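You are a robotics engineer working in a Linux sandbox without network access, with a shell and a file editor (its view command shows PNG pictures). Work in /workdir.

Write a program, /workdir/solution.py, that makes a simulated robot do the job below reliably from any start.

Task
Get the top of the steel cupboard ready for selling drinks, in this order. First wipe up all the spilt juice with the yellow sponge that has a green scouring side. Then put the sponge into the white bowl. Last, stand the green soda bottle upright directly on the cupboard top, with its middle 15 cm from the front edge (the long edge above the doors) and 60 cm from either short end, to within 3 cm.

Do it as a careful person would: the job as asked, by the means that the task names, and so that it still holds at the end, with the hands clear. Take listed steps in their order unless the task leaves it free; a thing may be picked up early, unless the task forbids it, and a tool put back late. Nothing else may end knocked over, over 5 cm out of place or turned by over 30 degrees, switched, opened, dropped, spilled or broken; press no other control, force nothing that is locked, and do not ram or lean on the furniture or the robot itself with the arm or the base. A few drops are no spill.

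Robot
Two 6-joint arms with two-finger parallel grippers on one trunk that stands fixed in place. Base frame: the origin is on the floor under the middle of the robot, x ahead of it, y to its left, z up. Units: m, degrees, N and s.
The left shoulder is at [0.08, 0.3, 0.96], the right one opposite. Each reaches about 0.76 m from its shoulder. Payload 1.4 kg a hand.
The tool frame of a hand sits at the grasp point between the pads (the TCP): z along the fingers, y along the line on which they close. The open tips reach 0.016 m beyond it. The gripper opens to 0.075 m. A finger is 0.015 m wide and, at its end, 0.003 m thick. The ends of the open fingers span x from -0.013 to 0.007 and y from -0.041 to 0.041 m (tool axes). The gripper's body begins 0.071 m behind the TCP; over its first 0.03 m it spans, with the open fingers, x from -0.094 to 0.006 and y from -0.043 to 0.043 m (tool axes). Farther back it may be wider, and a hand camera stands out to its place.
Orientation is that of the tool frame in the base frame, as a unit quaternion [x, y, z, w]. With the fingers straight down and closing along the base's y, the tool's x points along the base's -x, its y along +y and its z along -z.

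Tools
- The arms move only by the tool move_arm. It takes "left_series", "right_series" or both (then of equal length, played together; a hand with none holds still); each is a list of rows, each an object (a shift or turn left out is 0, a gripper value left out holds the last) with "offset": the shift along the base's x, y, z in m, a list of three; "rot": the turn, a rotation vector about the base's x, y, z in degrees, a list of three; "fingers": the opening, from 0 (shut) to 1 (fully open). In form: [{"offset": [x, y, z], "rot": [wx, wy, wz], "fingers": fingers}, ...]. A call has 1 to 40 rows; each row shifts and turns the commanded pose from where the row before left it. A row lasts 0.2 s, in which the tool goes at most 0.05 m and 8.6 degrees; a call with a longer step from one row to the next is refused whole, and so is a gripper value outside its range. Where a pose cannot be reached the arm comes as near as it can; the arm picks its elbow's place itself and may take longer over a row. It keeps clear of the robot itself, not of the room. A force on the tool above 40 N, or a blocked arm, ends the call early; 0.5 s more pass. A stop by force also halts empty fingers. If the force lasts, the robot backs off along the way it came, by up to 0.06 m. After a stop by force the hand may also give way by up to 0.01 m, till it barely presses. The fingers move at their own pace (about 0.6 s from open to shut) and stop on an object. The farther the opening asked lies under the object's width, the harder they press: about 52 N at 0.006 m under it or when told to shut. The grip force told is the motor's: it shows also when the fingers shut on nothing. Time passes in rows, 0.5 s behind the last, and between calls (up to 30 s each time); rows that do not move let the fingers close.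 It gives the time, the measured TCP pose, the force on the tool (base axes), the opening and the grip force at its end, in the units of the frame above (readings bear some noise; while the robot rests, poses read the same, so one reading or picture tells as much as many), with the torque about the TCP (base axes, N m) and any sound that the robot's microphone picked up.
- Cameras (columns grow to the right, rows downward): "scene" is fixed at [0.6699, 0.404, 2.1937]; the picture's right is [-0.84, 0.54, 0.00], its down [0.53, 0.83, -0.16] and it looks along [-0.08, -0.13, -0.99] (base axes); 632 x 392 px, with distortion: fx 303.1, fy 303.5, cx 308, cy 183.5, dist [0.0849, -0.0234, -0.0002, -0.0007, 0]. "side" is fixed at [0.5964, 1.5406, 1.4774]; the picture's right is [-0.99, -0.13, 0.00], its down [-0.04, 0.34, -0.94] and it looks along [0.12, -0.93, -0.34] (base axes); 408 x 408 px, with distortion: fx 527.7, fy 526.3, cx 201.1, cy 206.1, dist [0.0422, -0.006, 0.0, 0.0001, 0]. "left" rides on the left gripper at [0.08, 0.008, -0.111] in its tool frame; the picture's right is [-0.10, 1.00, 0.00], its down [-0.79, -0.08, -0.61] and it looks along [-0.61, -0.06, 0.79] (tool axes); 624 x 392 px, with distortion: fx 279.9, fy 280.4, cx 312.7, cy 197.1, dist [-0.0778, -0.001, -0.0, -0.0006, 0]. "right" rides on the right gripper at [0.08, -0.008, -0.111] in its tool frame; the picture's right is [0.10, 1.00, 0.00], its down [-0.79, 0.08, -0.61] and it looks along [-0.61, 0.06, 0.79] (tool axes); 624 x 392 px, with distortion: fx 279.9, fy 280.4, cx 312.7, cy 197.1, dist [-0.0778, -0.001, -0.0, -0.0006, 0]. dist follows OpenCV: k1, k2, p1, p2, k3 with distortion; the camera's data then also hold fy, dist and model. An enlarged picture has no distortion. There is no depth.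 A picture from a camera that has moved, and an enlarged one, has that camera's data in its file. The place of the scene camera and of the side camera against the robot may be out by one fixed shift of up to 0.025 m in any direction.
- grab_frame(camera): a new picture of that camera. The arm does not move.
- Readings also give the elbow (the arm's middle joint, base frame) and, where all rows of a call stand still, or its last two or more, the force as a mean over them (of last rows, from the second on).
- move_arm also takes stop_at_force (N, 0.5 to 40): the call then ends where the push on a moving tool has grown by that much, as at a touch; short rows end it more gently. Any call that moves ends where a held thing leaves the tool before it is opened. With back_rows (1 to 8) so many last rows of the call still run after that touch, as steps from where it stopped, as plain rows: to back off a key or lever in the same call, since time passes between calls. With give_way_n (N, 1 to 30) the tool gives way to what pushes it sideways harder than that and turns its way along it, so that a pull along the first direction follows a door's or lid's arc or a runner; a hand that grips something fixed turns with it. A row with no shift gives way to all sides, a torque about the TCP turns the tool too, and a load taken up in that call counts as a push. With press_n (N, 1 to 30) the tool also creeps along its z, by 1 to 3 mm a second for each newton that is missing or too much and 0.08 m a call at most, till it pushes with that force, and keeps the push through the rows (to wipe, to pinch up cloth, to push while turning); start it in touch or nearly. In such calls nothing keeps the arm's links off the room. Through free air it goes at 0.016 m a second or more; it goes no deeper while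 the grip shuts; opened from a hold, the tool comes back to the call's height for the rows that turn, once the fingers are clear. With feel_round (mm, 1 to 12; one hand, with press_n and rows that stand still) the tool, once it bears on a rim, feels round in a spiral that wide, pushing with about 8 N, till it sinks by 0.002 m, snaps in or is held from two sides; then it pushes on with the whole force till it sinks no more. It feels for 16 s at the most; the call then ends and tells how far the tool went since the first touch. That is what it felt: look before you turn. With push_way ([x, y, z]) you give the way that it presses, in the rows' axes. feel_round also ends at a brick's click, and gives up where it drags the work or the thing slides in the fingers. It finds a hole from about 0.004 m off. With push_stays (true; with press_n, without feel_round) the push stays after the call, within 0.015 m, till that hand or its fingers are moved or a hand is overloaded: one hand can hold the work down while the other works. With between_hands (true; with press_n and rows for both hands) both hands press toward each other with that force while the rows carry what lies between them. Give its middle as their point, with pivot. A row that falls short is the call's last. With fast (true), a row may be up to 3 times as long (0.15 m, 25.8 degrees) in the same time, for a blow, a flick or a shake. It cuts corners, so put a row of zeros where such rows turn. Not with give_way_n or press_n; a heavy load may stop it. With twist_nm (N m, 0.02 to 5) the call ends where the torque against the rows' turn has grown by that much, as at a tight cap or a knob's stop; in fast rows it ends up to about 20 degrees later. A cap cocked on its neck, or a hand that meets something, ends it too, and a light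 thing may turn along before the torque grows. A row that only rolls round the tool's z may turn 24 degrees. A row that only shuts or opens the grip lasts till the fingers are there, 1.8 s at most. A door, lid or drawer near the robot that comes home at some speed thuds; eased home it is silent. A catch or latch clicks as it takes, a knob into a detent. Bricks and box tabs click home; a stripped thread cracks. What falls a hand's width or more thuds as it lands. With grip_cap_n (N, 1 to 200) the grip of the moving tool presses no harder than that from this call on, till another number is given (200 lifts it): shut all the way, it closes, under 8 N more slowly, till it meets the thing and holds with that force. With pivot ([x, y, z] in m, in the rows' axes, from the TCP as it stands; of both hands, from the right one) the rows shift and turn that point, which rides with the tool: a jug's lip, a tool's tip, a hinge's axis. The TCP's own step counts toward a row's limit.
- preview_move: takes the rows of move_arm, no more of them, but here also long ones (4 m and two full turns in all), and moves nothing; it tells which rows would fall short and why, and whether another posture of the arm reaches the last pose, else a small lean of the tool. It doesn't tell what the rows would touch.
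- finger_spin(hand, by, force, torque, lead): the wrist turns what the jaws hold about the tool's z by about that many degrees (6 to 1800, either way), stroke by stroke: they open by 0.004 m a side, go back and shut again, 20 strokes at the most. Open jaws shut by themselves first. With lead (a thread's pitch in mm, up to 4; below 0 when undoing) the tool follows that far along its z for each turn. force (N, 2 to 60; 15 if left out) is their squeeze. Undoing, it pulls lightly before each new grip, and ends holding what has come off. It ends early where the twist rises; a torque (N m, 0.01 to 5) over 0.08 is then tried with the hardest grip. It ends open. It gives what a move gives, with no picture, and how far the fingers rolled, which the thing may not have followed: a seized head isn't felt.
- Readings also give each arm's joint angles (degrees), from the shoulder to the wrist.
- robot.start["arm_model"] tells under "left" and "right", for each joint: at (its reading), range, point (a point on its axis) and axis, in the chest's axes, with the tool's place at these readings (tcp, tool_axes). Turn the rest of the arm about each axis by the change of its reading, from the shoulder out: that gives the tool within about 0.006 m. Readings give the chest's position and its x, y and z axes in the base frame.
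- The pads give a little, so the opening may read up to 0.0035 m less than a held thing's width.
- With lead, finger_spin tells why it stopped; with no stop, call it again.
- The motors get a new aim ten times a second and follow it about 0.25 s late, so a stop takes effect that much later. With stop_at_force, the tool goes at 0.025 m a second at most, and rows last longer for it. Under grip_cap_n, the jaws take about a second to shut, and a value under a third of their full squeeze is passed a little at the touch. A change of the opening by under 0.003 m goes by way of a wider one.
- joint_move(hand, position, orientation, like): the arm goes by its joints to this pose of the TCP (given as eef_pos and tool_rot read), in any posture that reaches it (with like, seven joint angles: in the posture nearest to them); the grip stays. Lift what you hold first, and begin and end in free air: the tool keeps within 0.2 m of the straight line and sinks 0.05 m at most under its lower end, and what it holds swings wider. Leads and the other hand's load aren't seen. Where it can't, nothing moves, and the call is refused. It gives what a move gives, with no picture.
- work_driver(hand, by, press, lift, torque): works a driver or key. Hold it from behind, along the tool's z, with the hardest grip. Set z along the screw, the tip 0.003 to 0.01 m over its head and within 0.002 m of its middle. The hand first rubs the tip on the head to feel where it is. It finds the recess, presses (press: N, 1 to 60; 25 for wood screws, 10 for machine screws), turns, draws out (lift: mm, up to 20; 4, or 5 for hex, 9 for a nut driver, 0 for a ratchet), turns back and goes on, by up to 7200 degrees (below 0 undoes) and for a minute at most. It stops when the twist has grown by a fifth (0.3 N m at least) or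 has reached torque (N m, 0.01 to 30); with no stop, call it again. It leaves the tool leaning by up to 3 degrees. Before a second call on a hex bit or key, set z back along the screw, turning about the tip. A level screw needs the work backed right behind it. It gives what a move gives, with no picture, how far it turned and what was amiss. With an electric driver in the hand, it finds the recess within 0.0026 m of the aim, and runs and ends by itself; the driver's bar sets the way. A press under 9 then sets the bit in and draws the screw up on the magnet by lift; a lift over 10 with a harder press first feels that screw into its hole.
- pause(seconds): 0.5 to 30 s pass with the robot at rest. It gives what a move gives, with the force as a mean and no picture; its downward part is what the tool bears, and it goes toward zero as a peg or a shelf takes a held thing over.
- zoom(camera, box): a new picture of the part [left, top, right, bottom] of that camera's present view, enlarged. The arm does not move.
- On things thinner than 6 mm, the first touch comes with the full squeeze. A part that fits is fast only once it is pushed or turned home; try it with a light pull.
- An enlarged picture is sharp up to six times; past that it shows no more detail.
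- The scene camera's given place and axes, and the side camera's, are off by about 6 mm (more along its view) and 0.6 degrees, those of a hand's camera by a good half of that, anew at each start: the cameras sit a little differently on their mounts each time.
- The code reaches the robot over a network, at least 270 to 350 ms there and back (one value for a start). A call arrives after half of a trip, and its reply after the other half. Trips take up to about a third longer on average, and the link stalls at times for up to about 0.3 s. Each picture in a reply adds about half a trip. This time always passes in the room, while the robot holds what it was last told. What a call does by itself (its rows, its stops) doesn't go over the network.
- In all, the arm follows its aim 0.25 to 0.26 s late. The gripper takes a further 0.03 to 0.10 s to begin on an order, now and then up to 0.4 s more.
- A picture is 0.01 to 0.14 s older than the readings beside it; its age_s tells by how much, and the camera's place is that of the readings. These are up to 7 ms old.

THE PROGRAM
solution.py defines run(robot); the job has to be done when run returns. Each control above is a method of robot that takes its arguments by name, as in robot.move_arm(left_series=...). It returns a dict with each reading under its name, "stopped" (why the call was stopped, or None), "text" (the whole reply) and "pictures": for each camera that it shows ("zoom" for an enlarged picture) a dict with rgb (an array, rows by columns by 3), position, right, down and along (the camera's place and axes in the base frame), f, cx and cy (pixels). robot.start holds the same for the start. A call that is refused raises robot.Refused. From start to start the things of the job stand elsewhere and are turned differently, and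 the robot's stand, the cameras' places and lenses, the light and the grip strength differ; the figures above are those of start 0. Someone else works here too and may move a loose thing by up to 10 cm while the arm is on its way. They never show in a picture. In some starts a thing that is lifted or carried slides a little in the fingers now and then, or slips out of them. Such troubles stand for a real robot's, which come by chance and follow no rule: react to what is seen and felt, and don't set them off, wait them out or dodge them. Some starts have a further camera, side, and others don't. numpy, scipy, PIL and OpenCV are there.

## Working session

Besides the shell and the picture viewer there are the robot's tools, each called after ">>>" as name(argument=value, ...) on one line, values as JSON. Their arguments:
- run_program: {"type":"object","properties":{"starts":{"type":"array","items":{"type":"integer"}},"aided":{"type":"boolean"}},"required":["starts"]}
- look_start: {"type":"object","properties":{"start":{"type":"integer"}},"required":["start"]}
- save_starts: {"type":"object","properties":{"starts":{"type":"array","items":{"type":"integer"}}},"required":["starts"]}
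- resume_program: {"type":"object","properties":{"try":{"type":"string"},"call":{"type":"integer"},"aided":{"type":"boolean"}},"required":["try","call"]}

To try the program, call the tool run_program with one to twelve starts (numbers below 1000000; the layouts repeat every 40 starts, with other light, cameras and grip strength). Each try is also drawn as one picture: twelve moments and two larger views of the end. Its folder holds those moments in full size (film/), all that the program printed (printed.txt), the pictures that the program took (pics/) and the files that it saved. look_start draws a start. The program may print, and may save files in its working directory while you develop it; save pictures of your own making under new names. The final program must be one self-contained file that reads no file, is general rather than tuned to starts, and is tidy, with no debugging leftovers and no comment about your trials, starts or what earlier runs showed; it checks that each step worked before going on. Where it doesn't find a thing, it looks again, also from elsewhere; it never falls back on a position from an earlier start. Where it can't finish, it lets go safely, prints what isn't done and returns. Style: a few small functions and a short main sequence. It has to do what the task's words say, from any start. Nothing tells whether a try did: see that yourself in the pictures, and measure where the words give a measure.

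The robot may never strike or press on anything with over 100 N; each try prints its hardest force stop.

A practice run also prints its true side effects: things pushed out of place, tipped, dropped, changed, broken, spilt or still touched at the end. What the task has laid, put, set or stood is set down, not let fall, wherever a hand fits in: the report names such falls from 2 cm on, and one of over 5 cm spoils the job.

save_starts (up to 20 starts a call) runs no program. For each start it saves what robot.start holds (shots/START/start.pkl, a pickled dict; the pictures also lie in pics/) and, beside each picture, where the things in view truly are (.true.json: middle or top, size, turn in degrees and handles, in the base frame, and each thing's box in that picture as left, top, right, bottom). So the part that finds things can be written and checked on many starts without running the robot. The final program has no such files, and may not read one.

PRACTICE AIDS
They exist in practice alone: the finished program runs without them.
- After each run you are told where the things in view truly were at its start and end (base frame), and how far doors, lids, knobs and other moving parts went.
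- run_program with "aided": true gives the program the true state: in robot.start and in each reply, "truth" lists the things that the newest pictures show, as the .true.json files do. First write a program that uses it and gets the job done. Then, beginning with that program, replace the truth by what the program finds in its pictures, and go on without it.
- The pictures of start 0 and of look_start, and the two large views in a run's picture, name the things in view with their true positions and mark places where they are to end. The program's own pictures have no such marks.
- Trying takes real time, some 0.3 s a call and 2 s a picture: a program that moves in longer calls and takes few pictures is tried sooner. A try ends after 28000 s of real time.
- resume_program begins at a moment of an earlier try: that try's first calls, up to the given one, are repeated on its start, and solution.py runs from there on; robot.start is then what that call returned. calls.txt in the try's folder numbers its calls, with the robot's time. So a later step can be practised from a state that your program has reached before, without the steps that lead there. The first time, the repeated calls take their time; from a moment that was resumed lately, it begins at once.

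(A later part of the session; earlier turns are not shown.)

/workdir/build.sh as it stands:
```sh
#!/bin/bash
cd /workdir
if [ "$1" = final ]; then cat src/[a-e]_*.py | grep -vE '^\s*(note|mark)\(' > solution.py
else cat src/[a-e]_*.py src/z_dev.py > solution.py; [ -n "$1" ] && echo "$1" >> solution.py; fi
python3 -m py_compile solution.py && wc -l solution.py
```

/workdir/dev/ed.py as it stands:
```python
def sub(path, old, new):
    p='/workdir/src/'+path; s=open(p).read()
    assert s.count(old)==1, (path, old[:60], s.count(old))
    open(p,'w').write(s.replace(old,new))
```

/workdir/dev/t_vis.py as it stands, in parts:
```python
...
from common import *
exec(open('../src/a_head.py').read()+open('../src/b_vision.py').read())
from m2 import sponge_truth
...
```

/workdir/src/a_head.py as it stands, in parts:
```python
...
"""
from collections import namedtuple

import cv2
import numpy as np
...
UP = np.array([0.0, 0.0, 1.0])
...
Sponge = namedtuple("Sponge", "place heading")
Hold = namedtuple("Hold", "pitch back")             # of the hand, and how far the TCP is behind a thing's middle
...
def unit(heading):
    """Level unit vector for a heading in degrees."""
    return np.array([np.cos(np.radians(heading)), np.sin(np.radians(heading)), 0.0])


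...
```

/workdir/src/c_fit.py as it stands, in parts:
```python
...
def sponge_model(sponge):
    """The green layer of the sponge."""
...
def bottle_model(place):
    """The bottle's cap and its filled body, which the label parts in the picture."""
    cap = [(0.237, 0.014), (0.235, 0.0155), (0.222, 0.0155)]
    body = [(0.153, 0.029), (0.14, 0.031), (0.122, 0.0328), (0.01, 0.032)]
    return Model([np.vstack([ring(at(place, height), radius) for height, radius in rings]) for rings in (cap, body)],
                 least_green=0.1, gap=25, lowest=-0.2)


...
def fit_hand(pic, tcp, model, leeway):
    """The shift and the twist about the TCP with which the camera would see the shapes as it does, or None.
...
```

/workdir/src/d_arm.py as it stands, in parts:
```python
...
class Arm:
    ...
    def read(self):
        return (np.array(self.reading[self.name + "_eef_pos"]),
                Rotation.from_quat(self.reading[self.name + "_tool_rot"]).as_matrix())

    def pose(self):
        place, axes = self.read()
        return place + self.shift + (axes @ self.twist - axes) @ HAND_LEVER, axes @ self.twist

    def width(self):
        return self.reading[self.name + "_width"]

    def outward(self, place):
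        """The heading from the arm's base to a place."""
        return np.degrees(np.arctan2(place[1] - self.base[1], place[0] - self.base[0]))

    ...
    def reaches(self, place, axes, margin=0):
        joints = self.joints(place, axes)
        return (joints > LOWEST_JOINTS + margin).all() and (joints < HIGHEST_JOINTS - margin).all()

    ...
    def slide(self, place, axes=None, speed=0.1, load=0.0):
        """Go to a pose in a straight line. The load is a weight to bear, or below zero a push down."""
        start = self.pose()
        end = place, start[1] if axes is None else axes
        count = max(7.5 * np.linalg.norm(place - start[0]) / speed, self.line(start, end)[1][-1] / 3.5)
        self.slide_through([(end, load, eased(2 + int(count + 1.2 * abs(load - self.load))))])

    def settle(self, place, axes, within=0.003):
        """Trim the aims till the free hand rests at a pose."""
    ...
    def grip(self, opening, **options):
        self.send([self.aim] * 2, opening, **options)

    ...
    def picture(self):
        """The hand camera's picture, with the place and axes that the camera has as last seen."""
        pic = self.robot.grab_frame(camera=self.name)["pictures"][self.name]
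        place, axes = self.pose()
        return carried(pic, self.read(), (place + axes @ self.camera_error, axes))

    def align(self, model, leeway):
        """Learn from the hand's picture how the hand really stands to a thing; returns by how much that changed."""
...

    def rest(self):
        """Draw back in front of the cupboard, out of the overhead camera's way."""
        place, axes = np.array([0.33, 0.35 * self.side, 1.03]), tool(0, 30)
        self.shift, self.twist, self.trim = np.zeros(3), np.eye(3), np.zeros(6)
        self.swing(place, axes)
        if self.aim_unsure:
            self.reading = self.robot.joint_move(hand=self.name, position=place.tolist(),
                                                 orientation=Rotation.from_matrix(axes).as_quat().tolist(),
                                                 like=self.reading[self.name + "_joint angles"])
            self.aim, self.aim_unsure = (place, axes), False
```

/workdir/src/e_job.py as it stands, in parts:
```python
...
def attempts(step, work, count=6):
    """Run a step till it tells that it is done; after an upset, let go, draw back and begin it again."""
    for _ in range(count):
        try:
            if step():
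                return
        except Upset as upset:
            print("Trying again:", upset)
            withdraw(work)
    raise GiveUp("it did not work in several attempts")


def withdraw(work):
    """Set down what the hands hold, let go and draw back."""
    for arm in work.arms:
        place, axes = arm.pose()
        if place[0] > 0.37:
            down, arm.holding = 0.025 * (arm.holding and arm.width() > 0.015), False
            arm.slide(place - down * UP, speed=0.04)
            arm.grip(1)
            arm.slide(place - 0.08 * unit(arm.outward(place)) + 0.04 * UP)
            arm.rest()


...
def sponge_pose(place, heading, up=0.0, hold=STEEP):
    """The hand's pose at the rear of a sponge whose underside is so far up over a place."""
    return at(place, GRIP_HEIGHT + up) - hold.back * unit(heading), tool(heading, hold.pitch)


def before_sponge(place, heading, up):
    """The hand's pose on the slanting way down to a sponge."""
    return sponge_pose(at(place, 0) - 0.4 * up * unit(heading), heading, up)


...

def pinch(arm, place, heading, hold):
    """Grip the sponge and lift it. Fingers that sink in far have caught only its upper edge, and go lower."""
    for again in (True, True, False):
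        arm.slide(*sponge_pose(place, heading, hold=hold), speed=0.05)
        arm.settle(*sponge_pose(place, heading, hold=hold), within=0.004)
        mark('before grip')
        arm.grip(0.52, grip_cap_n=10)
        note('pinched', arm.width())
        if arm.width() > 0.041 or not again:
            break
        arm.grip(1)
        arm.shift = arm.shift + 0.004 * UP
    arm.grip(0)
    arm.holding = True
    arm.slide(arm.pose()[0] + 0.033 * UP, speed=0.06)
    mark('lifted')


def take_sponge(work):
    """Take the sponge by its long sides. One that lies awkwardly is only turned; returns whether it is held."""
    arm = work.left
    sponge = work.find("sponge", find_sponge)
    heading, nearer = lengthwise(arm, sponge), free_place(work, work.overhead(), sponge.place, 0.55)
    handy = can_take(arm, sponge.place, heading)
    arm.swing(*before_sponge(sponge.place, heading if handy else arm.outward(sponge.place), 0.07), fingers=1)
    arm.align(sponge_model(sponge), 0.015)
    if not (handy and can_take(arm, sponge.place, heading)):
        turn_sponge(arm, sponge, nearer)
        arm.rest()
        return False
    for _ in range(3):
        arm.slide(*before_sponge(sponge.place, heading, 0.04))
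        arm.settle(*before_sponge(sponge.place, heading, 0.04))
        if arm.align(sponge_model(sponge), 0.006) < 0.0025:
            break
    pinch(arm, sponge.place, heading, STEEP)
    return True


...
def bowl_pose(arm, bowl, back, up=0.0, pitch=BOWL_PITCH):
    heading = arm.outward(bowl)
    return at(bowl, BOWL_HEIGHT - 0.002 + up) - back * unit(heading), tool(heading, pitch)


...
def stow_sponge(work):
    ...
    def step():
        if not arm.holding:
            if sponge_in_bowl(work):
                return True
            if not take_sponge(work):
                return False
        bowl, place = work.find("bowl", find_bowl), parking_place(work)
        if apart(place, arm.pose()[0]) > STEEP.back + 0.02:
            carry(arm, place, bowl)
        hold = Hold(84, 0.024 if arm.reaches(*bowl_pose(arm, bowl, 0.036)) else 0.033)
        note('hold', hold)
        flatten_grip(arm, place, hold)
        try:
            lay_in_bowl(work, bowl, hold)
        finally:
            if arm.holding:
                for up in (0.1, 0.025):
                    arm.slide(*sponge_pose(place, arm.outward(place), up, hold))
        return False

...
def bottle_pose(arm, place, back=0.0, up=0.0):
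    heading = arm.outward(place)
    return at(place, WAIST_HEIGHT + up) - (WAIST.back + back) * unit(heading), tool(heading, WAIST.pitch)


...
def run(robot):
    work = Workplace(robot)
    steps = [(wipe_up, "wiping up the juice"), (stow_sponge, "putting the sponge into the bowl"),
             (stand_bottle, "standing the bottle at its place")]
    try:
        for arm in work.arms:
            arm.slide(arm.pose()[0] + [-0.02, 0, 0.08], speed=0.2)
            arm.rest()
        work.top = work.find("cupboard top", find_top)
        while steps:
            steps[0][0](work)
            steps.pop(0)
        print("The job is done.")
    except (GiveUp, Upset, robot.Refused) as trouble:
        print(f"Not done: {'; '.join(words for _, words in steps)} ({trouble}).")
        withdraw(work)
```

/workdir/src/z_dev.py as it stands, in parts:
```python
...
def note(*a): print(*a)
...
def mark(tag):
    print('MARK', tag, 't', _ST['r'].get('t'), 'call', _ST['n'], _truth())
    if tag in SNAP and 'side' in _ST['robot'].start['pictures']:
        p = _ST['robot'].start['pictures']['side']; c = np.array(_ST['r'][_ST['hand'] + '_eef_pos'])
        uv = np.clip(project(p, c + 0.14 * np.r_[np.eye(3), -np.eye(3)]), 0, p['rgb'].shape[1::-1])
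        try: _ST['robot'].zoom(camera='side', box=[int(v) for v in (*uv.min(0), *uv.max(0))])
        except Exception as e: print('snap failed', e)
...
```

```bash
cd /workdir; cat src/b_vision.py src/c_fit.py; cat dev/sum.py dev/ed.py dev/show.sh
```

```text
# ---------------------------------------------------------------- pictures

def lens(pic):
    matrix = np.array([[pic["f"], 0, pic["cx"]], [0, pic.get("fy", pic["f"]), pic["cy"]], [0, 0, 1]])
    return matrix, np.asarray(pic.get("dist", np.zeros(5)), float)


def camera_axes(pic):
    return np.column_stack([pic["right"], pic["down"], pic["along"]])


def project(pic, points):
    """Pixels of base-frame points; far off the picture for those that the lens cannot see."""
    matrix, (k1, k2, p1, p2, k3) = lens(pic)
    x, y, z = np.moveaxis((points - pic["position"]) @ camera_axes(pic), -1, 0)
    seen = np.hypot(x, y) < 1.9 * z
    x, y = x / np.where(seen, z, 1), y / np.where(seen, z, 1)
    r2 = x * x + y * y
    grow = 1 + r2 * (k1 + r2 * (k2 + r2 * k3))
    u = x * grow + 2 * p1 * x * y + p2 * (r2 + 2 * x * x)
    v = y * grow + 2 * p2 * x * y + p1 * (r2 + 2 * y * y)
    pixels = np.stack([u, v], -1) * np.diag(matrix)[:2] + matrix[:2, 2]
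    return np.where(seen[..., None], pixels, -1e4)


def carried(pic, start, end):
    """A hand camera's picture, its place and axes carried along from one pose of the hand to another."""
    turn = end[1] @ start[1].T
    return {**pic, "position": end[0] + turn @ (pic["position"] - start[0]),
            **{axis: turn @ pic[axis] for axis in ("right", "down", "along")}}


def brightness_at(pic, points, blur):
    u, v = np.moveaxis(project(pic, points).astype(np.float32), -1, 0)
    bright = np.log(cv2.GaussianBlur(pic["rgb"][..., 0], (0, 0), blur) + np.float32(10))
    return cv2.remap(bright, u, v, cv2.INTER_LINEAR, borderMode=cv2.BORDER_REPLICATE)


def tints(rgb, ground):
    """Redness, blueness and brightness of each pixel against the plain ground among the marked pixels."""
    logs = np.log(rgb.astype(np.float32) + 4)
    red, blue, bright = logs[..., 0] - logs[..., 1], logs[..., 2] - logs[..., 1], logs[..., 1]
    ground = ground & (bright > 3.9) & (red > -0.1) & (red < 0.45) & (blue > -0.4) & (blue < 0.05)
    if ground.sum() < 200:
        return red - 0.12, blue + 0.12, bright - 5.0
    return tuple(layer - np.median(layer[ground]) for layer in (red, blue, bright))


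def greenness(red, blue):
    return np.minimum(-red, 0.1 - blue)


def sponge_colours(plan):
    return (greenness(plan.red, plan.blue) > 0.2) | (plan.blue < -0.55)


def blobs(mask, least):
    """The connected parts of a mask that have at least so many pixels."""
    labels, _ = ndimage.label(mask)
    sizes = np.bincount(labels.ravel())
    return [labels == k for k in np.flatnonzero(sizes >= least) if k]


class Plan:
    """A picture redrawn as a plan of one level plane: rows run along x, columns along y."""

    def __init__(self, pic, height, centre, half, step=0.002):
        self.step = step
        half = np.broadcast_to(half, 2)
        self.x, self.y = np.meshgrid(*(centre[k] + np.arange(-half[k], half[k], step) for k in (0, 1)),
                                     indexing="ij")
        pixels = project(pic, np.dstack([self.x, self.y, np.full_like(self.x, TOP + height)]))
        self.seen = ((pixels >= 1) & (pixels <= np.array(pic["rgb"].shape[1::-1]) - 2)).all(-1)
        u, v = np.moveaxis(pixels.astype(np.float32), -1, 0)
        smooth = cv2.GaussianBlur(pic["rgb"], (0, 0), 0.7)
        rgb = cv2.remap(smooth, u, v, cv2.INTER_LINEAR, borderMode=cv2.BORDER_REPLICATE)
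        inner = self.within(centre, min(half.min(), 0.2))
        self.red, self.blue, self.bright = tints(rgb, self.seen & inner)

    def cells(self, length):
        return max(1, int(round(length / self.step)))

    def within(self, place, radius):
        return np.hypot(self.x - place[0], self.y - place[1]) <= radius

    def on(self, top, margin):
        return (self.seen & (self.x > top.front + margin) & (self.x < top.front + TOP_DEPTH - margin)
                & (abs(self.y - top.middle) < TOP_LENGTH / 2 - margin))

    def grown(self, mask, length):
        return ndimage.distance_transform_edt(~mask) * self.step <= length if mask.any() else mask

    def points(self, mask):
        return np.column_stack([self.x[mask], self.y[mask]])

    def peak(self, score):
        k = np.unravel_index(np.argmax(score), score.shape)
        return np.array([self.x[k], self.y[k]]), score[k]

    def offsets(self, radius):
        line = np.arange(-self.cells(radius), self.cells(radius) + 1) * self.step
        return np.meshgrid(line, line, indexing="ij")


def plan_of_top(pic, height, top):
    return Plan(pic, height, (top.front + 0.18, top.middle), (0.33, 0.62))


# ---------------------------------------------------------------- finding things

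def edge_strength(plan, axis):
    """How clearly bare steel begins at each cell, going along an axis: -1 to 1."""
    steelness = plan.bright - 2 * plan.red
    slope = ndimage.gaussian_filter(steelness, 1.5, order=(1 - axis, axis))
    return np.tanh(slope / 0.05) * ndimage.binary_erosion(plan.seen, iterations=4)


def front_edge(plan):
    """The x of the front edge (or None), and for each y how surely the edge runs there and may run there."""
    xs, ys = plan.x[:, 0], plan.y[0]
    steel_behind = np.roll(plan.bright > -0.8, -plan.cells(0.008), 0)
    rises = edge_strength(plan, 0) * steel_behind
    rows = rises[:, abs(ys - ys.mean()) < 0.3].mean(1) * (xs < xs.mean())
    if rows.max() < 0.3:
        return None, None, None
    band = abs(xs - xs[rows.argmax()]) < 0.009
    front = np.average(xs, weights=np.maximum(rows - 0.8 * rows.max(), 0) * band)
    sure = ndimage.uniform_filter1d(rises, 7, axis=1)[band].max(0)
    hidden = ~plan.seen | ((plan.bright < -0.6) & (plan.red < 0.02))
    return front, sure, np.maximum(sure, hidden[band].mean(0) > 0.3)


def find_top(pic):
    """The cupboard top, by its front edge and the ends at which that stops."""
    plan = Plan(pic, 0, (0.70, 0.1), (0.40, 0.9))
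    xs, ys = plan.x[:, 0], plan.y[0]
    front, sure, maybe = front_edge(plan)
    if front is None:
        return None
    across = edge_strength(plan, 1)
    near, whole = (across[(xs > front + 0.005) & (xs < front + depth)] for depth in (0.2, TOP_DEPTH - 0.05))
    span = np.r_[np.zeros(plan.cells(0.06) + 1), np.ones(plan.cells(0.06))] / plan.cells(0.06)

    def ends(way):
        corner = np.convolve(sure, span[::way], "same") - np.convolve(maybe, span[::-way], "same")
        return np.maximum(corner, 0) * abs(near).mean(0) + np.maximum(-way * whole.mean(0), 0)

    left, right = ends(1), ends(-1)
    covered = 4 * plan.step * np.cumsum(sure - 0.3 * (maybe < 1))
    misfit = 0.5 * ((ys[:, None] - ys - TOP_LENGTH) / 0.05) ** 2
    pairs = (left + covered)[:, None] + right - covered - misfit
    i, j = np.unravel_index(pairs.argmax(), pairs.shape)
    weights = np.clip([left[i], right[j]], 0.12, 0.3) - 0.12
    if not weights.any():
        return None
    return Top(front, np.average([ys[i] - TOP_LENGTH / 2, ys[j] + TOP_LENGTH / 2], weights=weights))


def rectangle(points):
    """Middle, length, width and heading of the smallest rectangle round some points."""
    middle, (length, width), heading = cv2.minAreaRect((1000 * points).astype(np.float32))
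    if length < width:
        length, width, heading = width, length, heading + 90
    return np.array(middle) / 1000, length / 1000, width / 1000, heading


def find_sponge(pic, top):
    """The sponge, by the size of its green side."""
    plan = plan_of_top(pic, SPONGE_HEIGHT - 0.003, top)
    for blob in blobs((greenness(plan.red, plan.blue) > 0.2) & plan.on(top, -0.04), 600):
        place, length, width, heading = rectangle(plan.points(blob))
        filled = blob.sum() * plan.step ** 2 / (length * width)
        if abs(length - SPONGE_LENGTH) < 0.012 and abs(width - SPONGE_WIDTH) < 0.012 and filled > 0.85:
            return Sponge(place, heading)
    return None


def find_bowl(pic, top, near=None):
    """The middle of the bowl: a circle of its rim's size, white inside where nothing hides it."""
    def mean_over(layer, weights):
        return signal.fftconvolve(layer, weights / abs(weights).sum(), "same").real

    plan = plan_of_top(pic, BOWL_HEIGHT, top)
    hiding = ndimage.binary_opening(sponge_colours(plan) | (plan.bright < -0.8), iterations=2)
    clear = plan.seen & ~plan.grown(hiding, 0.009)
    slope = sum(way * ndimage.gaussian_filter(plan.bright, 0.8, order=order)
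                for way, order in ((1, (1, 0)), (1j, (0, 1))))
    edges = slope ** 2 / (abs(slope) ** 2 + 0.015 ** 2) * clear
    dx, dy = plan.offsets(BOWL_RADIUS + 0.01)
    rim = np.exp(-0.5 * ((np.hypot(dx, dy) - BOWL_RADIUS) / 0.0025) ** 2)
    inside = (abs(np.hypot(dx, dy) - BOWL_RADIUS + 0.01) < 0.004) * 1.0
    roundness = mean_over(edges, rim * np.exp(-2j * np.arctan2(dy, dx))) / np.maximum(mean_over(clear * 1.0, rim), 0.7)
    coloured = clear & ((abs(plan.red) > 0.13) | (abs(plan.blue) > 0.13))
    region = plan.within(ARM_BASES["left"], 0.9) if near is None else plan.within(near, 0.115)
    place, score = plan.peak(roundness * (mean_over(coloured * 1.0, inside) < 0.5) * plan.on(top, 0) * region)
    note('bowl score', round(score, 2))
    return place if score > 0.25 else None


def find_bottle(pic, top):
    """The place of the upright bottle, by its round, bright green cap."""
    plan = plan_of_top(pic, BOTTLE_HEIGHT, top)
    green = np.clip(greenness(plan.red, plan.blue) / 0.4, 0, 1) * np.clip(np.exp(plan.bright) / 0.5, 0, 1)
    radius = np.hypot(*plan.offsets(0.03))
    disc, around = radius < CAP_RADIUS - 0.002, (radius > CAP_RADIUS + 0.003) & (radius < 0.027)
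    score = signal.fftconvolve(green * plan.seen, disc / disc.sum() - around / around.sum(), "same")
    place, best = plan.peak(score * plan.on(top, 0))
    return place if best > 0.5 else None


def juice_mask(plan, top):
    """Cells that are more orange than the steel round them, away from yellow and green things."""
    orange = plan.red - plan.blue
    coarse = ndimage.median_filter(orange[::plan.cells(0.01), ::plan.cells(0.01)], 17, mode="reflect")
    excess = orange - np.clip(cv2.resize(coarse, orange.shape[::-1]), -0.1, 0.15)
    others = (plan.blue < -0.55) | (greenness(plan.red, plan.blue) > 0.15) | (plan.bright < -0.9)
    return ((excess > 0.13) & (plan.red > 0.03) & (plan.blue < -0.05) & (plan.bright > -0.65)
            & plan.on(top, 0.008) & ~plan.grown(others, 0.008))


def find_juice(pic, top):
    """Points all over the spill."""
    plan = plan_of_top(pic, 0, top)
    mask = ndimage.binary_opening(juice_mask(plan, top), iterations=2)
    orange = plan.red - plan.blue

    def contrast(blob):
        return (orange[blob].mean() - np.percentile(orange[plan.grown(blob, 0.012) & ~blob], 75)) * blob.sum() ** 0.5

    parts = blobs(mask, 100)
    return plan.points(max(parts, key=contrast)) if parts else None




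# ---------------------------------------------------------------- the hand camera against known shapes

COMPASS = np.array([unit(a)[:2] for a in range(0, 360, 15)])


def sponge_model(sponge):
    """The green layer of the sponge."""
    ways = np.array([unit(a)[:2] for a in range(5, 360, 10)])
    flat = np.sign(ways) * [SPONGE_LENGTH / 2 - 0.0045, SPONGE_WIDTH / 2 - 0.0045] + 0.006 * ways
    flat = flat @ [unit(sponge.heading), unit(sponge.heading + 90)]
    layer = np.vstack([flat + at(sponge.place, SPONGE_HEIGHT - depth) for depth in (0, 0.008)])
    return Model([layer], least_green=0.25, gap=1, lowest=-1.1)


def bottle_model(place):
    """The bottle's cap and its filled body, which the label parts in the picture."""
    cap = [(0.237, 0.014), (0.235, 0.0155), (0.222, 0.0155)]
    body = [(0.153, 0.029), (0.14, 0.031), (0.122, 0.0328), (0.01, 0.032)]
    return Model([np.vstack([ring(at(place, height), radius) for height, radius in rings]) for rings in (cap, body)],
                 least_green=0.1, gap=25, lowest=-0.2)


def mount_error(pic, width):
    """How far sideways of its given place a hand's camera sits, told by the inner edges of the dark fingertips."""
    x, y = np.meshgrid(np.linspace(-0.008, 0.001, 10), np.linspace(-0.011, 0.011, 89), indexing="ij")
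    edges = []
    for side in (1, -1):
        profile = brightness_at(pic, np.dstack([x, y + side * width / 2, np.full_like(x, 0.016)]), 0.8).mean(0)
        edges.append(y[0, np.argmin(side * np.gradient(profile))])
    return -np.mean(edges) if -0.005 < edges[0] - edges[1] < 0.008 else 0.0


def green_outlines(pic, model):
    smooth = cv2.GaussianBlur(pic["rgb"], (0, 0), 0.7)
    red, blue, _ = tints(smooth, smooth[..., 1] > 70)
    green = (red + blue < -0.2) & (red < -model.least_green) & (smooth[..., 1] > 20)
    green = ndimage.binary_opening(green, np.ones((3, 3))).astype(np.uint8)
    joined = cv2.morphologyEx(green, cv2.MORPH_CLOSE, np.ones((model.gap, model.gap), np.uint8))
    outlines, _ = cv2.findContours(joined, cv2.RETR_EXTERNAL, cv2.CHAIN_APPROX_NONE)
    return [outline[:, 0] for outline in outlines if len(outline) > 40]


def matching_outline(pic, outlines, shape):
    """The outline that is most like a shape in place and size, or None."""
    def extent(pixels):
        hull = cv2.convexHull(np.clip(pixels, 0, pic["rgb"].shape[1::-1]).astype(np.float32))[:, 0]
        return (hull.min(0) + hull.max(0)) / 2, np.log(cv2.contourArea(hull) + 1)

    middle, size = extent(project(pic, shape))
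    costs = [np.sum(((m - middle) / 70) ** 2) + ((s - size) / 0.6) ** 2 for m, s in map(extent, outlines)]
    return outlines[np.argmin(costs)] if costs and min(costs) < 4 else None


def fit_hand(pic, tcp, model, leeway):
    """The shift and the twist about the TCP with which the camera would see the shapes as it does, or None.

    Each shape is compared by how far it reaches across the picture in all directions.
    """
    outlines = green_outlines(pic, model)
    upward = camera_axes(pic)[2, :2] / np.linalg.norm(camera_axes(pic)[2, :2])
    seen = []
    for shape in model.shapes:
        outline = matching_outline(pic, outlines, shape)
        if outline is None:
            return None
        reach = cv2.undistortPoints(outline[:, None].astype(float), *lens(pic))[:, 0] @ COMPASS.T * pic["f"]
        at_border = ((outline < 4) | (outline > np.array(pic["rgb"].shape[1::-1]) - 5)).any(1)
        clear = (reach.max(0) > reach[at_border].max(0, initial=-1e4) + 1.5) & (COMPASS @ upward > model.lowest)
        seen.append((shape, COMPASS[clear], reach.max(0)[clear] + 0.5))

    def misfit(change):
        twist = Rotation.from_rotvec(change[3:], degrees=True).as_matrix()
        eye, axes = tcp + change[:3] + twist @ (pic["position"] - tcp), twist @ camera_axes(pic)
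        views = [((shape - eye) @ axes, ways, reach) for shape, ways, reach in seen]
        return np.concatenate([(view[:, :2] / view[:, 2:] @ ways.T).max(0) * pic["f"] - reach
                               for view, ways, reach in views])

    if sum(len(reach) for _, _, reach in seen) < 10:
        return None
    doubt, change = np.array([leeway, leeway, 0.012, 2.5, 2.5, 2.5]), np.zeros(6)
    for tolerance in (30, 5, 1):
        change = optimize.least_squares(lambda x: np.r_[np.arcsinh(misfit(x) / tolerance) * tolerance, x / doubt],
                                        change, x_scale=doubt).x
    note('fit', (change * [1000, 1000, 1000, 1, 1, 1]).round(1), 'n', len(misfit(change)), 'med', np.median(abs(misfit(change))).round(2))
    if np.median(abs(misfit(change))) > 2.5:
        return None
    return change[:3], Rotation.from_rotvec(change[3:], degrees=True).as_matrix()
"""One line per try: pinch widths, bowl placing, slides, final offsets."""
import pickle,numpy as np,sys,glob,re
for d in sorted(sum([glob.glob('/workdir/runs/'+a+'_*') for a in sys.argv[1:]],[]),key=lambda d:(d[14:17],int(d.split('start')[1]))):
    txt=open(d+'/out.txt').read(); o=[]
    for l in txt.splitlines():
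        if l.startswith('pinched'): o.append('p%d'%round(1000*float(l.split()[1])))
        elif l.startswith('hold'): o.append('h'+l.split('back=')[1][3:5])
        elif l.startswith('turn '): o.append('TURN')
        elif l.startswith('left over'): o.append('W'+l.split()[2])
        elif l.startswith('slid'): o.append('s'+l.split()[1])
        elif l.startswith('bottle off'): o.append('B%.0f'%np.hypot(*map(float,re.findall(r'-?[\d.]+',l))))
        elif l.startswith('Trying'): o.append('['+l.split(': ')[-1][:22]+']')
        elif l.startswith(('Not done','Traceback')): o.append(l[:60])
        elif l.startswith(('MARK in bowl','MARK released')) and 'sponge [' in l and 'cereal [' in l:
            s=np.array(eval(re.search(r'sponge (\[.*?\])',l)[1])); b=np.array(eval(re.search(r'cereal (\[.*?\])',l)[1])); t=re.search(r'cereal.*tilt (\d+)',l)
            o.append('(%d,%d%s)'%(1000*np.hypot(*(s-b)[:2]),round(1000*s[2]-900),' tilt'+t[1] if t and int(t[1])>2 else ''))
        elif l.startswith('MARK unloaded') and 'tilt' in l.split('| cereal')[0]: o.append('t'+re.search(r'tilt (\d+)',l)[1])
    print(d[14:].replace('_start',':'),' '.join(o))
def sub(path, old, new):
    p='/workdir/src/'+path; s=open(p).read()
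    assert s.count(old)==1, (path, old[:60], s.count(old))
    open(p,'w').write(s.replace(old,new))
#!/bin/bash
# show.sh run pattern-from [lines]
sed -n "/$2/,\$p" /workdir/runs/$1/out.txt | grep -v '^bowl score' | cut -c1-${4:-190} | head -${3:-40}
```

```bash
cd /workdir/dev; python3 sum.py 034 035 036 037; ls ../runs | tail -12
```

```text
034:22 
035:22 Traceback (most recent call last):
036:1 TURN p46 W0 h33 p49 (15,59) (12,43) B250 s0 s0 s0 s0 t1 B85 t2 B3
036:19 TURN [the held thing left th] Not done: wiping up the juice; putting the sponge into the b Traceback (most recent call last): Traceback (most recent call last): Traceback (most recent call last):
036:21 p48 W0 h24 p38 p38 p39 [the fingers are empty] [the held thing left th] p46 h24 p43 (2,48) (1,40) B251 s0 s0 s0 s0 B4
036:22 p48 W0 h33 p44 (19,55 tilt6) (8,43) B257 s0 s0 s0 s0 t2 B6
036:23 p50 W0 h33 [the held thing left th] p46 h33 p48 (34,72 tilt4) (27,52 tilt6) B256 s0 s0 s0 s0 B6
036:24 p48 W0 h33 p50 (23,67 tilt6) (29,52) B250 s0 s0 s0 s0 t1 B4
036:30 p47 W0 h24 p49 (1,58) (0,40) B254 s0 s0 s0 s0 t1 B11
036:31 p40 p47 W0 h33 p50 (17,65) (19,48) B254 s0 s0 s0 s0 t1 B84 t2 B3
037:21 
033_start8
034_start22
035_start22
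036_start1
036_start19
036_start21
036_start22
036_start23
036_start24
036_start30
036_start31
037_start21
```

```bash
cd /workdir/dev; grep -vE '^(bowl score|fit)' ../runs/036_start21*/out.txt | cut -c1-170 | sed -n 1,140p
```

```text
MARK start t 0.0 call 0 sponge [0.492, 0.29, 0.916] yaw 67 | soda b [0.57, -0.15, 1.02] foot 0.904 | cereal [0.753, 0.189, 0.934]
  move left rows 8 load 0.0 at [0.2818 0.3026 0.9721] err [-0.2  0.5  2.3] dq [ 0.1 -0.1 -0.5  0.5 -0.  -0.1] w 0.0748
  move left rows 8 load 0.0 at [0.328  0.3502 1.0287] err [-2.   0.2 -1.3] dq [ 0.  -0.3  0.4  0.  -0.1  0.1] w 0.0748
  move right rows 7 load 0.0 at [ 0.3771 -0.301   0.9656] err [-1.  -0.5  1.1] dq [-0.1  0.1 -0.3  0.6  0.   0. ] w 0.075
  move right rows 12 load 0.0 at [ 0.3292 -0.3503  1.0302] err [-0.8 -0.3  0.2] dq [-0.1 -0.3  0.2 -0.1  0.  -0.2] w 0.075
found cupboard top Top(front=np.float64(0.43954837282619114), middle=np.float64(0.08500000000000074))
found juice (array([0.5965, 0.0522]), 1232)
found sponge Sponge(place=array([0.4863, 0.2753]), heading=67.3801040649414)
  move left rows 28 load 0.0 at [0.4662 0.2287 0.9939] err [-0.9 -0.4 -1.1] dq [ 0.   0.6 -0.8  1.   0.4 -0.1] w 0.0748
  aligned [-19.2 -24.2  -1. ] [ 1.7 -1.  -4.8]
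  move left rows 7 load 0.0 at [0.4719 0.2413 0.9649] err [ 0.2  1.1 -0.2] dq [ 0.2 -0.3  0.5 -0.6  0.   0.2] w 0.0748
  aligned [-21.1 -22.9  -0.2] [ 2.1 -1.4 -5.1]
  move left rows 2 load 0.0 at [0.4716 0.2401 0.9661] err [-0.1 -0.1  1.1] dq [-0.  -0.1 -0.1  0.1 -0.   0.2] w 0.0748
  aligned [-22.  -20.2  -0.6] [ 2.2 -1.5 -5.5]
  move left rows 2 load 0.0 at [0.4714 0.2401 0.9651] err [-0.3 -0.1  0.1] dq [-0.  -0.   0.   0.1 -0.1  0. ] w 0.0748
  aligned [-21.  -20.2  -0.4] [ 2.  -1.4 -5.5]
  move left rows 8 load 0.0 at [0.4773 0.2554 0.9232] err [-0.6  0.4 -1.8] dq [ 0.  -0.   0.5 -0.4 -0.1 -0.2] w 0.0748
MARK before grip t 27.5 call 17 sponge [0.492, 0.29, 0.916] yaw 67 | soda b [0.57, -0.15, 1.02] foot 0.904 | cereal [0.753, 0.189, 0.934]
pinched 0.0478
  move left rows 6 load 0.0 at [0.4773 0.2566 0.9536] err [-0.7  0.6 -0.3] dq [ 0.1 -0.2  0.4 -0.3  0.   0.2] w 0.0449
MARK lifted t 33.5 call 20 sponge [0.491, 0.291, 0.946] yaw 66 | soda b [0.57, -0.15, 1.02] foot 0.904 | cereal [0.753, 0.189, 0.934]
found bowl [0.7515 0.173 ]
  move left rows 2 load 0.0 at [0.4777 0.2565 0.9482] err [ 0.4 -0.1 -1.8] dq [-0.   0.1  0.3 -0.4 -0.  -0.3] w 0.0449
  move left rows 37 load 0.0 at [0.5949 0.1445 0.9481] err [-1.   1.8 -1.9] dq [ 0.2  0.2 -0.3  0.7 -0.  -0.4] w 0.0449
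track -1 15 width 52
track 0 0 width 52
  move left rows 4 load 0.0 at [0.5962 0.1472 0.9252] err [-0.6  1.4 -2.8] dq [ 0.2  0.1  0.2 -0.   0.3  0.1] w 0.0449
  move left rows 4 load -2.0 at [0.592  0.146  0.9146] err [ -4.9   0.2 -10.4] dq [-0.1  0.4  0.8  0.3 -0.1 -0.2] w 0.0449
MARK pressing t 49.3 call 28 sponge [0.624, 0.157, 0.918] yaw 153 | soda b [0.57, -0.15, 1.02] foot 0.904 | cereal [0.753, 0.189, 0.934]
  move left rows 17 load -2.0 at [0.5308 0.0183 0.9142] err [ -5.    5.2 -10.6] dq [ 0.2  0.7 -0.2  2.2  0.1 -0.1] w 0.0449
MARK stroke t 53.6 call 29 sponge [0.562, 0.027, 0.917] yaw 153 | soda b [0.57, -0.15, 1.02] foot 0.904 | cereal [0.753, 0.189, 0.934]
  move left rows 6 load -2.0 at [0.5617 0.0019 0.914 ] err [ -6.4   3.7 -10.8] dq [-0.   0.5  0.2  1.9 -0.   0. ] w 0.045
MARK stroke t 55.6 call 30 sponge [0.59, 0.007, 0.917] yaw 153 | soda b [0.57, -0.15, 1.02] foot 0.904 | cereal [0.753, 0.189, 0.934]
  move left rows 14 load -2.0 at [0.6099 0.1032 0.9144] err [ -6.8  -0.4 -10.6] dq [-0.1  0.6 -0.1  1.8  0.5 -0.3] w 0.0451
MARK stroke t 59.2 call 31 sponge [0.64, 0.11, 0.917] yaw 153 | soda b [0.57, -0.15, 1.02] foot 0.904 | cereal [0.753, 0.189, 0.934]
  move left rows 7 load -2.0 at [0.58   0.1212 0.9151] err [-4.5  2.6 -9.8] dq [ 0.1  0.4  0.7  0.5 -0.2 -0.1] w 0.0451
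MARK stroke t 61.4 call 32 sponge [0.611, 0.129, 0.918] yaw 153 | soda b [0.57, -0.15, 1.02] foot 0.904 | cereal [0.753, 0.189, 0.934]
  move left rows 7 load 0.0 at [0.5789 0.1218 0.9479] err [-1.2  0.6 -2.1] dq [-0.   0.3 -0.5  0.9 -0.1 -0. ] w 0.0451
  move left rows 16 load 0.0 at [0.4862 0.2772 0.9489] err [-1.5  0.9 -1.1] dq [ 0.1 -0.1  0.2  0.1 -0.1 -0.2] w 0.0451
left over 0
found bowl [0.7515 0.173 ]
hold Hold(pitch=84, back=0.024)
  move left rows 6 load -1.0 at [0.4822 0.275  0.9158] err [-5.4 -1.3 -9.1] dq [-0.   0.6  0.3  1.   0.4 -0. ] w 0.0451
MARK laid t 73.2 call 40 sponge [0.511, 0.294, 0.916] yaw 175 | soda b [0.57, -0.15, 1.02] foot 0.904 | cereal [0.753, 0.189, 0.934]
  move left rows 25 load 0.0 at [0.4838 0.2776 0.9206] err [-1.8  1.3 -4.4] dq [ 0.3  0.   0.1  0.9  0.3 -0.2] w 0.0749
  move left rows 2 load 0.0 at [0.4852 0.2762 0.923 ] err [-0.3 -0.1 -2. ] dq [ 0.1  0.3  0.1 -0.2  0.3 -0. ] w 0.0749
MARK before grip t 80.2 call 42 sponge [0.511, 0.294, 0.916] yaw 175 | soda b [0.57, -0.15, 1.02] foot 0.904 | cereal [0.753, 0.189, 0.934]
pinched 0.0384
  move left rows 2 load 0.0 at [0.4861 0.2768 0.9264] err [0.6 0.5 1.4] dq [ 0.1  0.2  0.1 -0.8  0.  -0. ] w 0.0747
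MARK before grip t 87.2 call 45 sponge [0.512, 0.307, 0.916] yaw 172 | soda b [0.57, -0.15, 1.02] foot 0.904 | cereal [0.753, 0.189, 0.934]
pinched 0.0385
  move left rows 2 load 0.0 at [0.4863 0.2749 0.9306] err [ 0.9 -1.4  5.6] dq [-0.2 -0.3  0.1 -1.   0.   0.2] w 0.0743
  move left rows 2 load 0.0 at [0.4883 0.2772 0.9315] err [2.9 0.9 6.5] dq [ 0.1 -0.1 -0.3 -0.9  0.   0.1] w 0.0743
  move left rows 3 load 0.0 at [0.4872 0.2749 0.9286] err [ 1.7 -1.4  3.6] dq [-0.4  0.1 -0.1 -0.8 -0.5  0. ] w 0.0743
  move left rows 2 load 0.0 at [0.4867 0.2767 0.9286] err [1.3 0.4 3.6] dq [ 0.2 -0.  -0.  -0.8  0.4 -0.1] w 0.0743
MARK before grip t 97.4 call 51 sponge [0.514, 0.311, 0.925] yaw 173 | soda b [0.57, -0.15, 1.02] foot 0.904 | cereal [0.753, 0.189, 0.934]
pinched 0.0391
Trying again: the fingers are empty
  move left rows 2 load 0.0 at [0.4843 0.2761 0.9556] err [-0.2  1.2 -2.2] dq [ 0.3  0.1 -0.1  0.6  0.2 -0.1] w 0.0039
  move left rows 12 load 0.0 at [0.4019 0.2803 0.9942] err [-2.7  0.7 -3.6] dq [ 0.4 -0.5  0.2  1.3  0.6  0. ] w 0.0751
  move left rows 22 load 0.0 at [0.3306 0.3508 1.0276] err [ 0.6  0.8 -2.4] dq [ 0.2  0.6 -0.1  0.1  0.1 -0.1] w 0.0751
found bowl [0.7515 0.173 ]
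in bowl 0.0 0.0
found sponge Sponge(place=array([0.5043, 0.2941]), heading=5.3558220863342285)
  move left rows 12 load 0.0 at [0.4537 0.2896 0.9918] err [-0.8  0.1 -3.2] dq [ 0.1  0.4 -0.1  0.5  0.3 -0. ] w 0.0751
  aligned [-30.1 -16.9  -1.8] [-0.2 -4.9 -2.1]
  move left rows 5 load 0.0 at [0.4669 0.2917 0.9654] err [0.5 1.1 0.3] dq [ 0.3 -0.   0.1 -0.3  0.3  0. ] w 0.0751
  aligned [-28.4 -17.5  -0.2] [-0.6 -4.7 -2.6]
  move left rows 8 load 0.0 at [0.4794 0.2921 0.9203] err [-3.2 -0.  -4.5] dq [ 0.   0.2  0.2  0.5  0.  -0.1] w 0.0751
  move left rows 2 load 0.0 at [0.4838 0.2921 0.9256] err [1.5 0.1 0.5] dq [ 0.1  0.1 -0.1 -0.3  0.3  0.2] w 0.0751
MARK before grip t 129.2 call 68 sponge [0.51, 0.308, 0.916] yaw 5 | soda b [0.57, -0.15, 1.02] foot 0.904 | cereal [0.753, 0.189, 0.934]
!! {'stopped': 'stopped in row 2 (left hand): the held thing left the tool; the commanded pose is now the measured one', 't': 133.3, "left joints allow a turn about the t
Trying again: the left arm stopped: stopped in row 2 (left hand): the held thing left the tool; the commanded pose is now the measured one
  move left rows 2 load 0.0 at [0.4876 0.2907 0.9328] err [0.  0.2 0.1] dq [-0.  -0.  -0.   0.  -0.2 -0.1] w 0.041
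  move left rows 9 load 0.0 at [0.4077 0.2935 0.975 ] err [0.2 1.2 2.2] dq [ 0.2 -0.4  0.1 -0.2 -0.1 -0. ] w 0.075
  move left rows 12 load 0.0 at [0.3286 0.3502 1.0329] err [-1.4  0.2  2.9] dq [-0.1 -0.7 -0.   0.1 -0.5 -0.3] w 0.075
found bowl [0.7515 0.173 ]
in bowl 0.0 0.0
found sponge Sponge(place=array([0.5075, 0.2946]), heading=5.194425582885742)
  move left rows 12 load 0.0 at [0.4575 0.2903 0.9906] err [-0.2  0.2 -4.4] dq [ 0.   0.4  0.5 -0.4  0.1  0.2] w 0.075
  aligned [-29.7 -13.6  -2.5] [ 0.3 -5.  -1.9]
  move left rows 5 load 0.0 at [0.4703 0.2917 0.9645] err [ 0.6  0.6 -0.5] dq [ 0.   0.1 -0.  -0.2 -0.1  0.2] w 0.075
  aligned [-28.4 -15.3   0.2] [-0.1 -4.6 -2.2]
  move left rows 8 load 0.0 at [0.4844 0.2931 0.9223] err [-1.3  0.4 -2.5] dq [-0.   0.2  0.1  0.2 -0.2 -0.3] w 0.075
MARK before grip t 153.8 call 83 sponge [0.512, 0.309, 0.916] yaw 6 | soda b [0.57, -0.15, 1.02] foot 0.904 | cereal [0.753, 0.189, 0.934]
pinched 0.0457
  move left rows 6 load 0.0 at [0.4828 0.2931 0.9523] err [-1.8  0.4 -0.2] dq [ 0.1 -0.3  0.3  0.2  0.1 -0.1] w 0.0459
MARK lifted t 160.0 call 86 sponge [0.513, 0.31, 0.948] yaw 5 | soda b [0.57, -0.15, 1.02] foot 0.904 | cereal [0.753, 0.189, 0.934]
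found bowl [0.7515 0.173 ]
hold Hold(pitch=84, back=0.024)
  move left rows 8 load -1.0 at [0.4844 0.2759 0.9189] err [-3.5 -0.3 -5.7] dq [-0.2  0.4  0.2  0.6 -0.3  0.1] w 0.0461
MARK laid t 165.0 call 90 sponge [0.514, 0.294, 0.916] yaw 177 | soda b [0.57, -0.15, 1.02] foot 0.904 | cereal [0.753, 0.189, 0.934]
  move left rows 24 load 0.0 at [0.4837 0.2767 0.9208] err [-2.2  0.3 -4.1] dq [ 0.1  0.1  0.2  0.5  0.2 -0.2] w 0.0752
  move left rows 2 load 0.0 at [0.4872 0.2755 0.9263] err [ 1.7 -0.8  1.3] dq [-0.   0.2 -0.3 -0.4  0.2  0.1] w 0.0752
MARK before grip t 171.8 call 92 sponge [0.514, 0.294, 0.916] yaw 177 | soda b [0.57, -0.15, 1.02] foot 0.904 | cereal [0.753, 0.189, 0.934]
pinched 0.0429
  move left rows 6 load 0.0 at [0.4903 0.2748 0.9678] err [ 0.6 -0.5  2.8] dq [-0.2 -0.3 -0.1  0.1 -0.2  0. ] w 0.0397
MARK lifted t 178.5 call 95 sponge [0.518, 0.292, 0.952] yaw 177 | soda b [0.57, -0.15, 1.02] foot 0.904 | cereal [0.753, 0.189, 0.934]
  move left rows 8 load 0.0 at [0.4903 0.2748 1.0301] err [0.1 0.  2.1] dq [ 0.1 -0.2 -0.1  0.1  0.2 -0.1] w 0.0397
  move left rows 16 load 0.0 at [0.6296 0.1933 1.0249] err [-0.1 -2.1 -1.1] dq [-0.3  0.1 -0.  -0.  -0.3 -0.1] w 0.0397
track -5 6 width 48
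bowl [0.7495 0.173 ]
  move left rows 16 load 0.0 at [0.7278 0.1761 1.0264] err [-0.1 -1.2  0.4] dq [-0.1 -0.  -0.  -0.   0.1  0.1] w 0.0397
track 0 0 width 50
bowl [0.7395 0.175 ]
  move left rows 17 load 0.0 at [0.7277 0.1768 0.9681] err [-0.2 -0.5  2.1] dq [-0.1 -0.1 -0.2  0.3 -0.3  0.3] w 0.0397
MARK in bowl t 194.2 call 101 sponge [0.753, 0.187, 0.948] yaw 170 | soda b [0.57, -0.15, 1.02] foot 0.904 | cereal [0.753, 0.189, 0.934]
MARK released t 198.7 call 104 sponge [0.752, 0.189, 0.94] yaw 168 | soda b [0.57, -0.15, 1.02] foot 0.904 | cereal [0.753, 0.189, 0.934]
  move left rows 12 load 0.0 at [0.6985 0.1827 1.0239] err [ 0.1 -0.  -2.1] dq [ 0.   0.1  0.2 -0.4  0.   0. ] w 0.0749
  move left rows 21 load 0.0 at [0.327  0.349  1.0295] err [-3.  -1.  -0.5] dq [ 0.  -0.3  0.2  0.5  0.2  0. ] w 0.0749
found bowl [0.7495 0.175 ]
in bowl 0.006064 0.0
found bottle [ 0.5655 -0.165 ]
bottle off [ -24. -250.]
  move right rows 19 load 0.0 at [ 0.4461 -0.197   1.0245] err [-1.6 -0.5 -0.5] dq [ 0.  -0.4  0.1  0.5  0.1  0.2] w 0.075
  aligned [ -2.4 -11.8   7.2] [0.1 3.3 2.6]
  move right rows 7 load 0.0 at [ 0.4858 -0.1862  1.0178] err [-0.4  0.  -2.2] dq [ 0.2  0.1 -0.4  1.1  0.4  0.1] w 0.075
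  aligned [ -4.7 -13.3   5.5] [0.2 3.8 2.7]
  move right rows 9 load 0.0 at [ 0.5243 -0.1771  0.9834] err [-0.5 -1.3 -1.7] dq [-0.1 -0.1 -0.3  1.2  0.1  0.1] w 0.075
  move right rows 9 load 0.0 at [ 0.573  -0.1631  0.9827] err [-0.2 -0.2 -2.4] dq [ 0.1  0.2  0.1 -0.   0.4  0. ] w 0.075
MARK before grip t 221.6 call 115 sponge [0.752, 0.189, 0.94] yaw 168 | soda b [0.57, -0.15, 1.02] foot 0.904 | cereal [0.753, 0.189, 0.934]
MARK gripped t 223.5 call 116 sponge [0.752, 0.189, 0.94] yaw 168 | soda b [0.571, -0.152, 1.021] foot 0.904 | cereal [0.753, 0.189, 0.934]
  move right rows 18 load 5.1 at [ 0.5759 -0.1289  1.0106] err [-0.4  1.6  3.6] dq [ 0.2 -0.3 -0.1 -0.   0.1  0.3] w 0.0541
MARK borne t 228.4 call 118 sponge [0.752, 0.189, 0.94] yaw 168 | soda b [0.573, -0.122, 1.045] tilt 1 foot 0.928 | cereal [0.753, 0.189, 0.934]
slid 0 likeness 1.0
  move right rows 9 load 5.1 at [ 0.5793 -0.0969  1.012 ] err [0.  1.5 5. ] dq [ 0.1 -0.3 -0.4  0.2 -0.  -0.1] w 0.0541
MARK borne t 231.6 call 120 sponge [0.752, 0.189, 0.94] yaw 168 | soda b [0.576, -0.09, 1.046] tilt 1 foot 0.929 | cereal [0.753, 0.189, 0.934]
slid 0 likeness 0.99
  move right rows 9 load 5.1 at [ 0.5819 -0.0644  1.0123] err [-0.3  1.6  5.3] dq [ 0.1 -0.3 -0.1 -0.3 -0.2  0.4] w 0.0541
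MARK borne t 234.7 call 122 sponge [0.752, 0.189, 0.94] yaw 168 | soda b [0.579, -0.058, 1.046] tilt 1 foot 0.929 | cereal [0.753, 0.189, 0.934]
slid 0 likeness 0.98
  move right rows 9 load 5.1 at [ 0.5847 -0.0333  1.0131] err [-0.5  0.6  6.2] dq [ 0.1 -0.5  0.1 -0.5  0.2 -0.2] w 0.0541
MARK borne t 237.7 call 124 sponge [0.752, 0.189, 0.94] yaw 168 | soda b [0.582, -0.028, 1.046] tilt 1 foot 0.929 | cereal [0.753, 0.189, 0.934]
slid 0 likeness 0.98
  move right rows 31 load 0.0 at [0.595  0.0901 0.9836] err [-1.1  0.4  2.6] dq [ 0.  -0.3  0.1  0.2 -0.3  0. ] w 0.0541
MARK unloaded t 245.2 call 126 sponge [0.752, 0.189, 0.94] yaw 168 | soda b [0.594, 0.094, 1.017] foot 0.9 | cereal [0.753, 0.189, 0.934]
MARK open t 249.2 call 128 sponge [0.752, 0.189, 0.94] yaw 168 | soda b [0.594, 0.094, 1.016] foot 0.9 | cereal [0.753, 0.189, 0.934]
  move right rows 14 load 0.0 at [0.5127 0.0311 0.9801] err [-0.9  0.  -4.1] dq [ 0.   0.1 -0.4  1.5 -0.1 -0. ] w 0.0753
MARK back t 252.9 call 129 sponge [0.752, 0.189, 0.94] yaw 168 | soda b [0.594, 0.094, 1.016] foot 0.9 | cereal [0.753, 0.189, 0.934]
  move right rows 23 load 0.0 at [ 0.3274 -0.3494  1.0287] err [-2.6  0.6 -1.3] dq [ 0.1 -0.2  0.3  0.4  0.1 -0.1] w 0.0753
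```

```bash
cd /workdir; rm -rf src_bak4; cp -r src src_bak4; cd dev; cat > e41.py <<'EOF'
from ed import sub
sub('a_head.py', "from collections import namedtuple\n", "from collections import namedtuple\nfrom contextlib import suppress\n")
sub('d_arm.py', '''    def rest(self):
''', '''    def home_in(self, pose, model, within):
        """Come to rest at a pose before a thing, as the hand's camera sees it."""
        for _ in range(3):
            self.slide(*pose)
            self.settle(*pose)
            if self.align(model, 0.006) < within:
                return

    def rest(self):
''')
sub('e_job.py', '''            arm.slide(place - down * UP, speed=0.04)
            arm.grip(1)
            arm.slide(place - 0.08 * unit(arm.outward(place)) + 0.04 * UP)
            arm.rest()
''', '''            with suppress(Upset):
                arm.slide(place - down * UP, speed=0.04)
            with suppress(Upset):
                arm.grip(1)
            with suppress(Upset):
                arm.slide(place - 0.08 * unit(arm.outward(place)) + 0.04 * UP)
            arm.rest()
''')
sub('e_job.py', '''def pinch(arm, place, heading, hold):
    """Grip the sponge and lift it. Fingers that sink in far have caught only its upper edge, and go lower."""
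    for again in (True, True, False):
        arm.slide(*sponge_pose(place, heading, hold=hold), speed=0.05)
        arm.settle(*sponge_pose(place, heading, hold=hold), within=0.004)
        mark('before grip')
        arm.grip(0.52, grip_cap_n=10)
        note('pinched', arm.width())
        if arm.width() > 0.041 or not again:
            break
        arm.grip(1)
        arm.shift = arm.shift + 0.004 * UP
    arm.grip(0)
    arm.holding = True
''', '''def pinch(arm, place, heading, hold):
    """Grip the sponge and lift it. Fingers that sink in far have caught only its upper edge, and go lower."""
    arm.home_in(before_sponge(place, heading, 0.04), sponge_model(Sponge(place, heading)), 0.0025)
    for again in (True, True, False):
        arm.slide(*sponge_pose(place, heading, hold=hold), speed=0.05)
        arm.settle(*sponge_pose(place, heading, hold=hold), within=0.004)
        mark('before grip')
        note('TRIAL', hold.pitch > 80 and fit_hand(arm.picture(), arm.pose()[0], sponge_model(Sponge(place, heading)), 0.006) is not None)
        arm.grip(0, grip_cap_n=10)
        note('pinched', arm.width())
        if arm.width() > 0.039 or not again:
            break
        arm.grip(1)
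        arm.shift = arm.shift + 0.004 * UP
    arm.holding = True
''')
sub('e_job.py', '''    for _ in range(3):
        arm.slide(*before_sponge(sponge.place, heading, 0.04))
        arm.settle(*before_sponge(sponge.place, heading, 0.04))
        if arm.align(sponge_model(sponge), 0.006) < 0.0025:
            break
    pinch(''', '''    pinch(''')
sub('e_job.py', '''    for _ in range(3):
        arm.slide(*bottle_pose(arm, place, 0.09, 0.035))
        arm.settle(*bottle_pose(arm, place, 0.09, 0.035))
        if arm.align(bottle_model(place), 0.005) < 0.006:
            break
''', '''    arm.home_in(bottle_pose(arm, place, 0.09, 0.035), bottle_model(place), 0.006)
''')
sub('e_job.py', '''        hold = Hold(84, 0.024 if arm.reaches(*bowl_pose(arm, bowl, 0.036)) else 0.033)
''', '''        backs = (back for back in (0.024, 0.029, 0.034) if arm.reaches(*bowl_pose(arm, bowl, back + 0.01)))
        hold = Hold(84, next(backs, 0.039))
''')
sub('e_job.py', '''        withdraw(work)
''' + "", '''        withdraw(work)
''') if False else None
s=open('/workdir/src/e_job.py').read()
old='''({trouble}).")
        withdraw(work)'''
assert old in s
open('/workdir/src/e_job.py','w').write(s.replace(old,'''({trouble}).")
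        with suppress(Upset, robot.Refused):
            withdraw(work)'''))
EOF
python3 e41.py; cd ..; ./build.sh
```

```text
1101 solution.py
```

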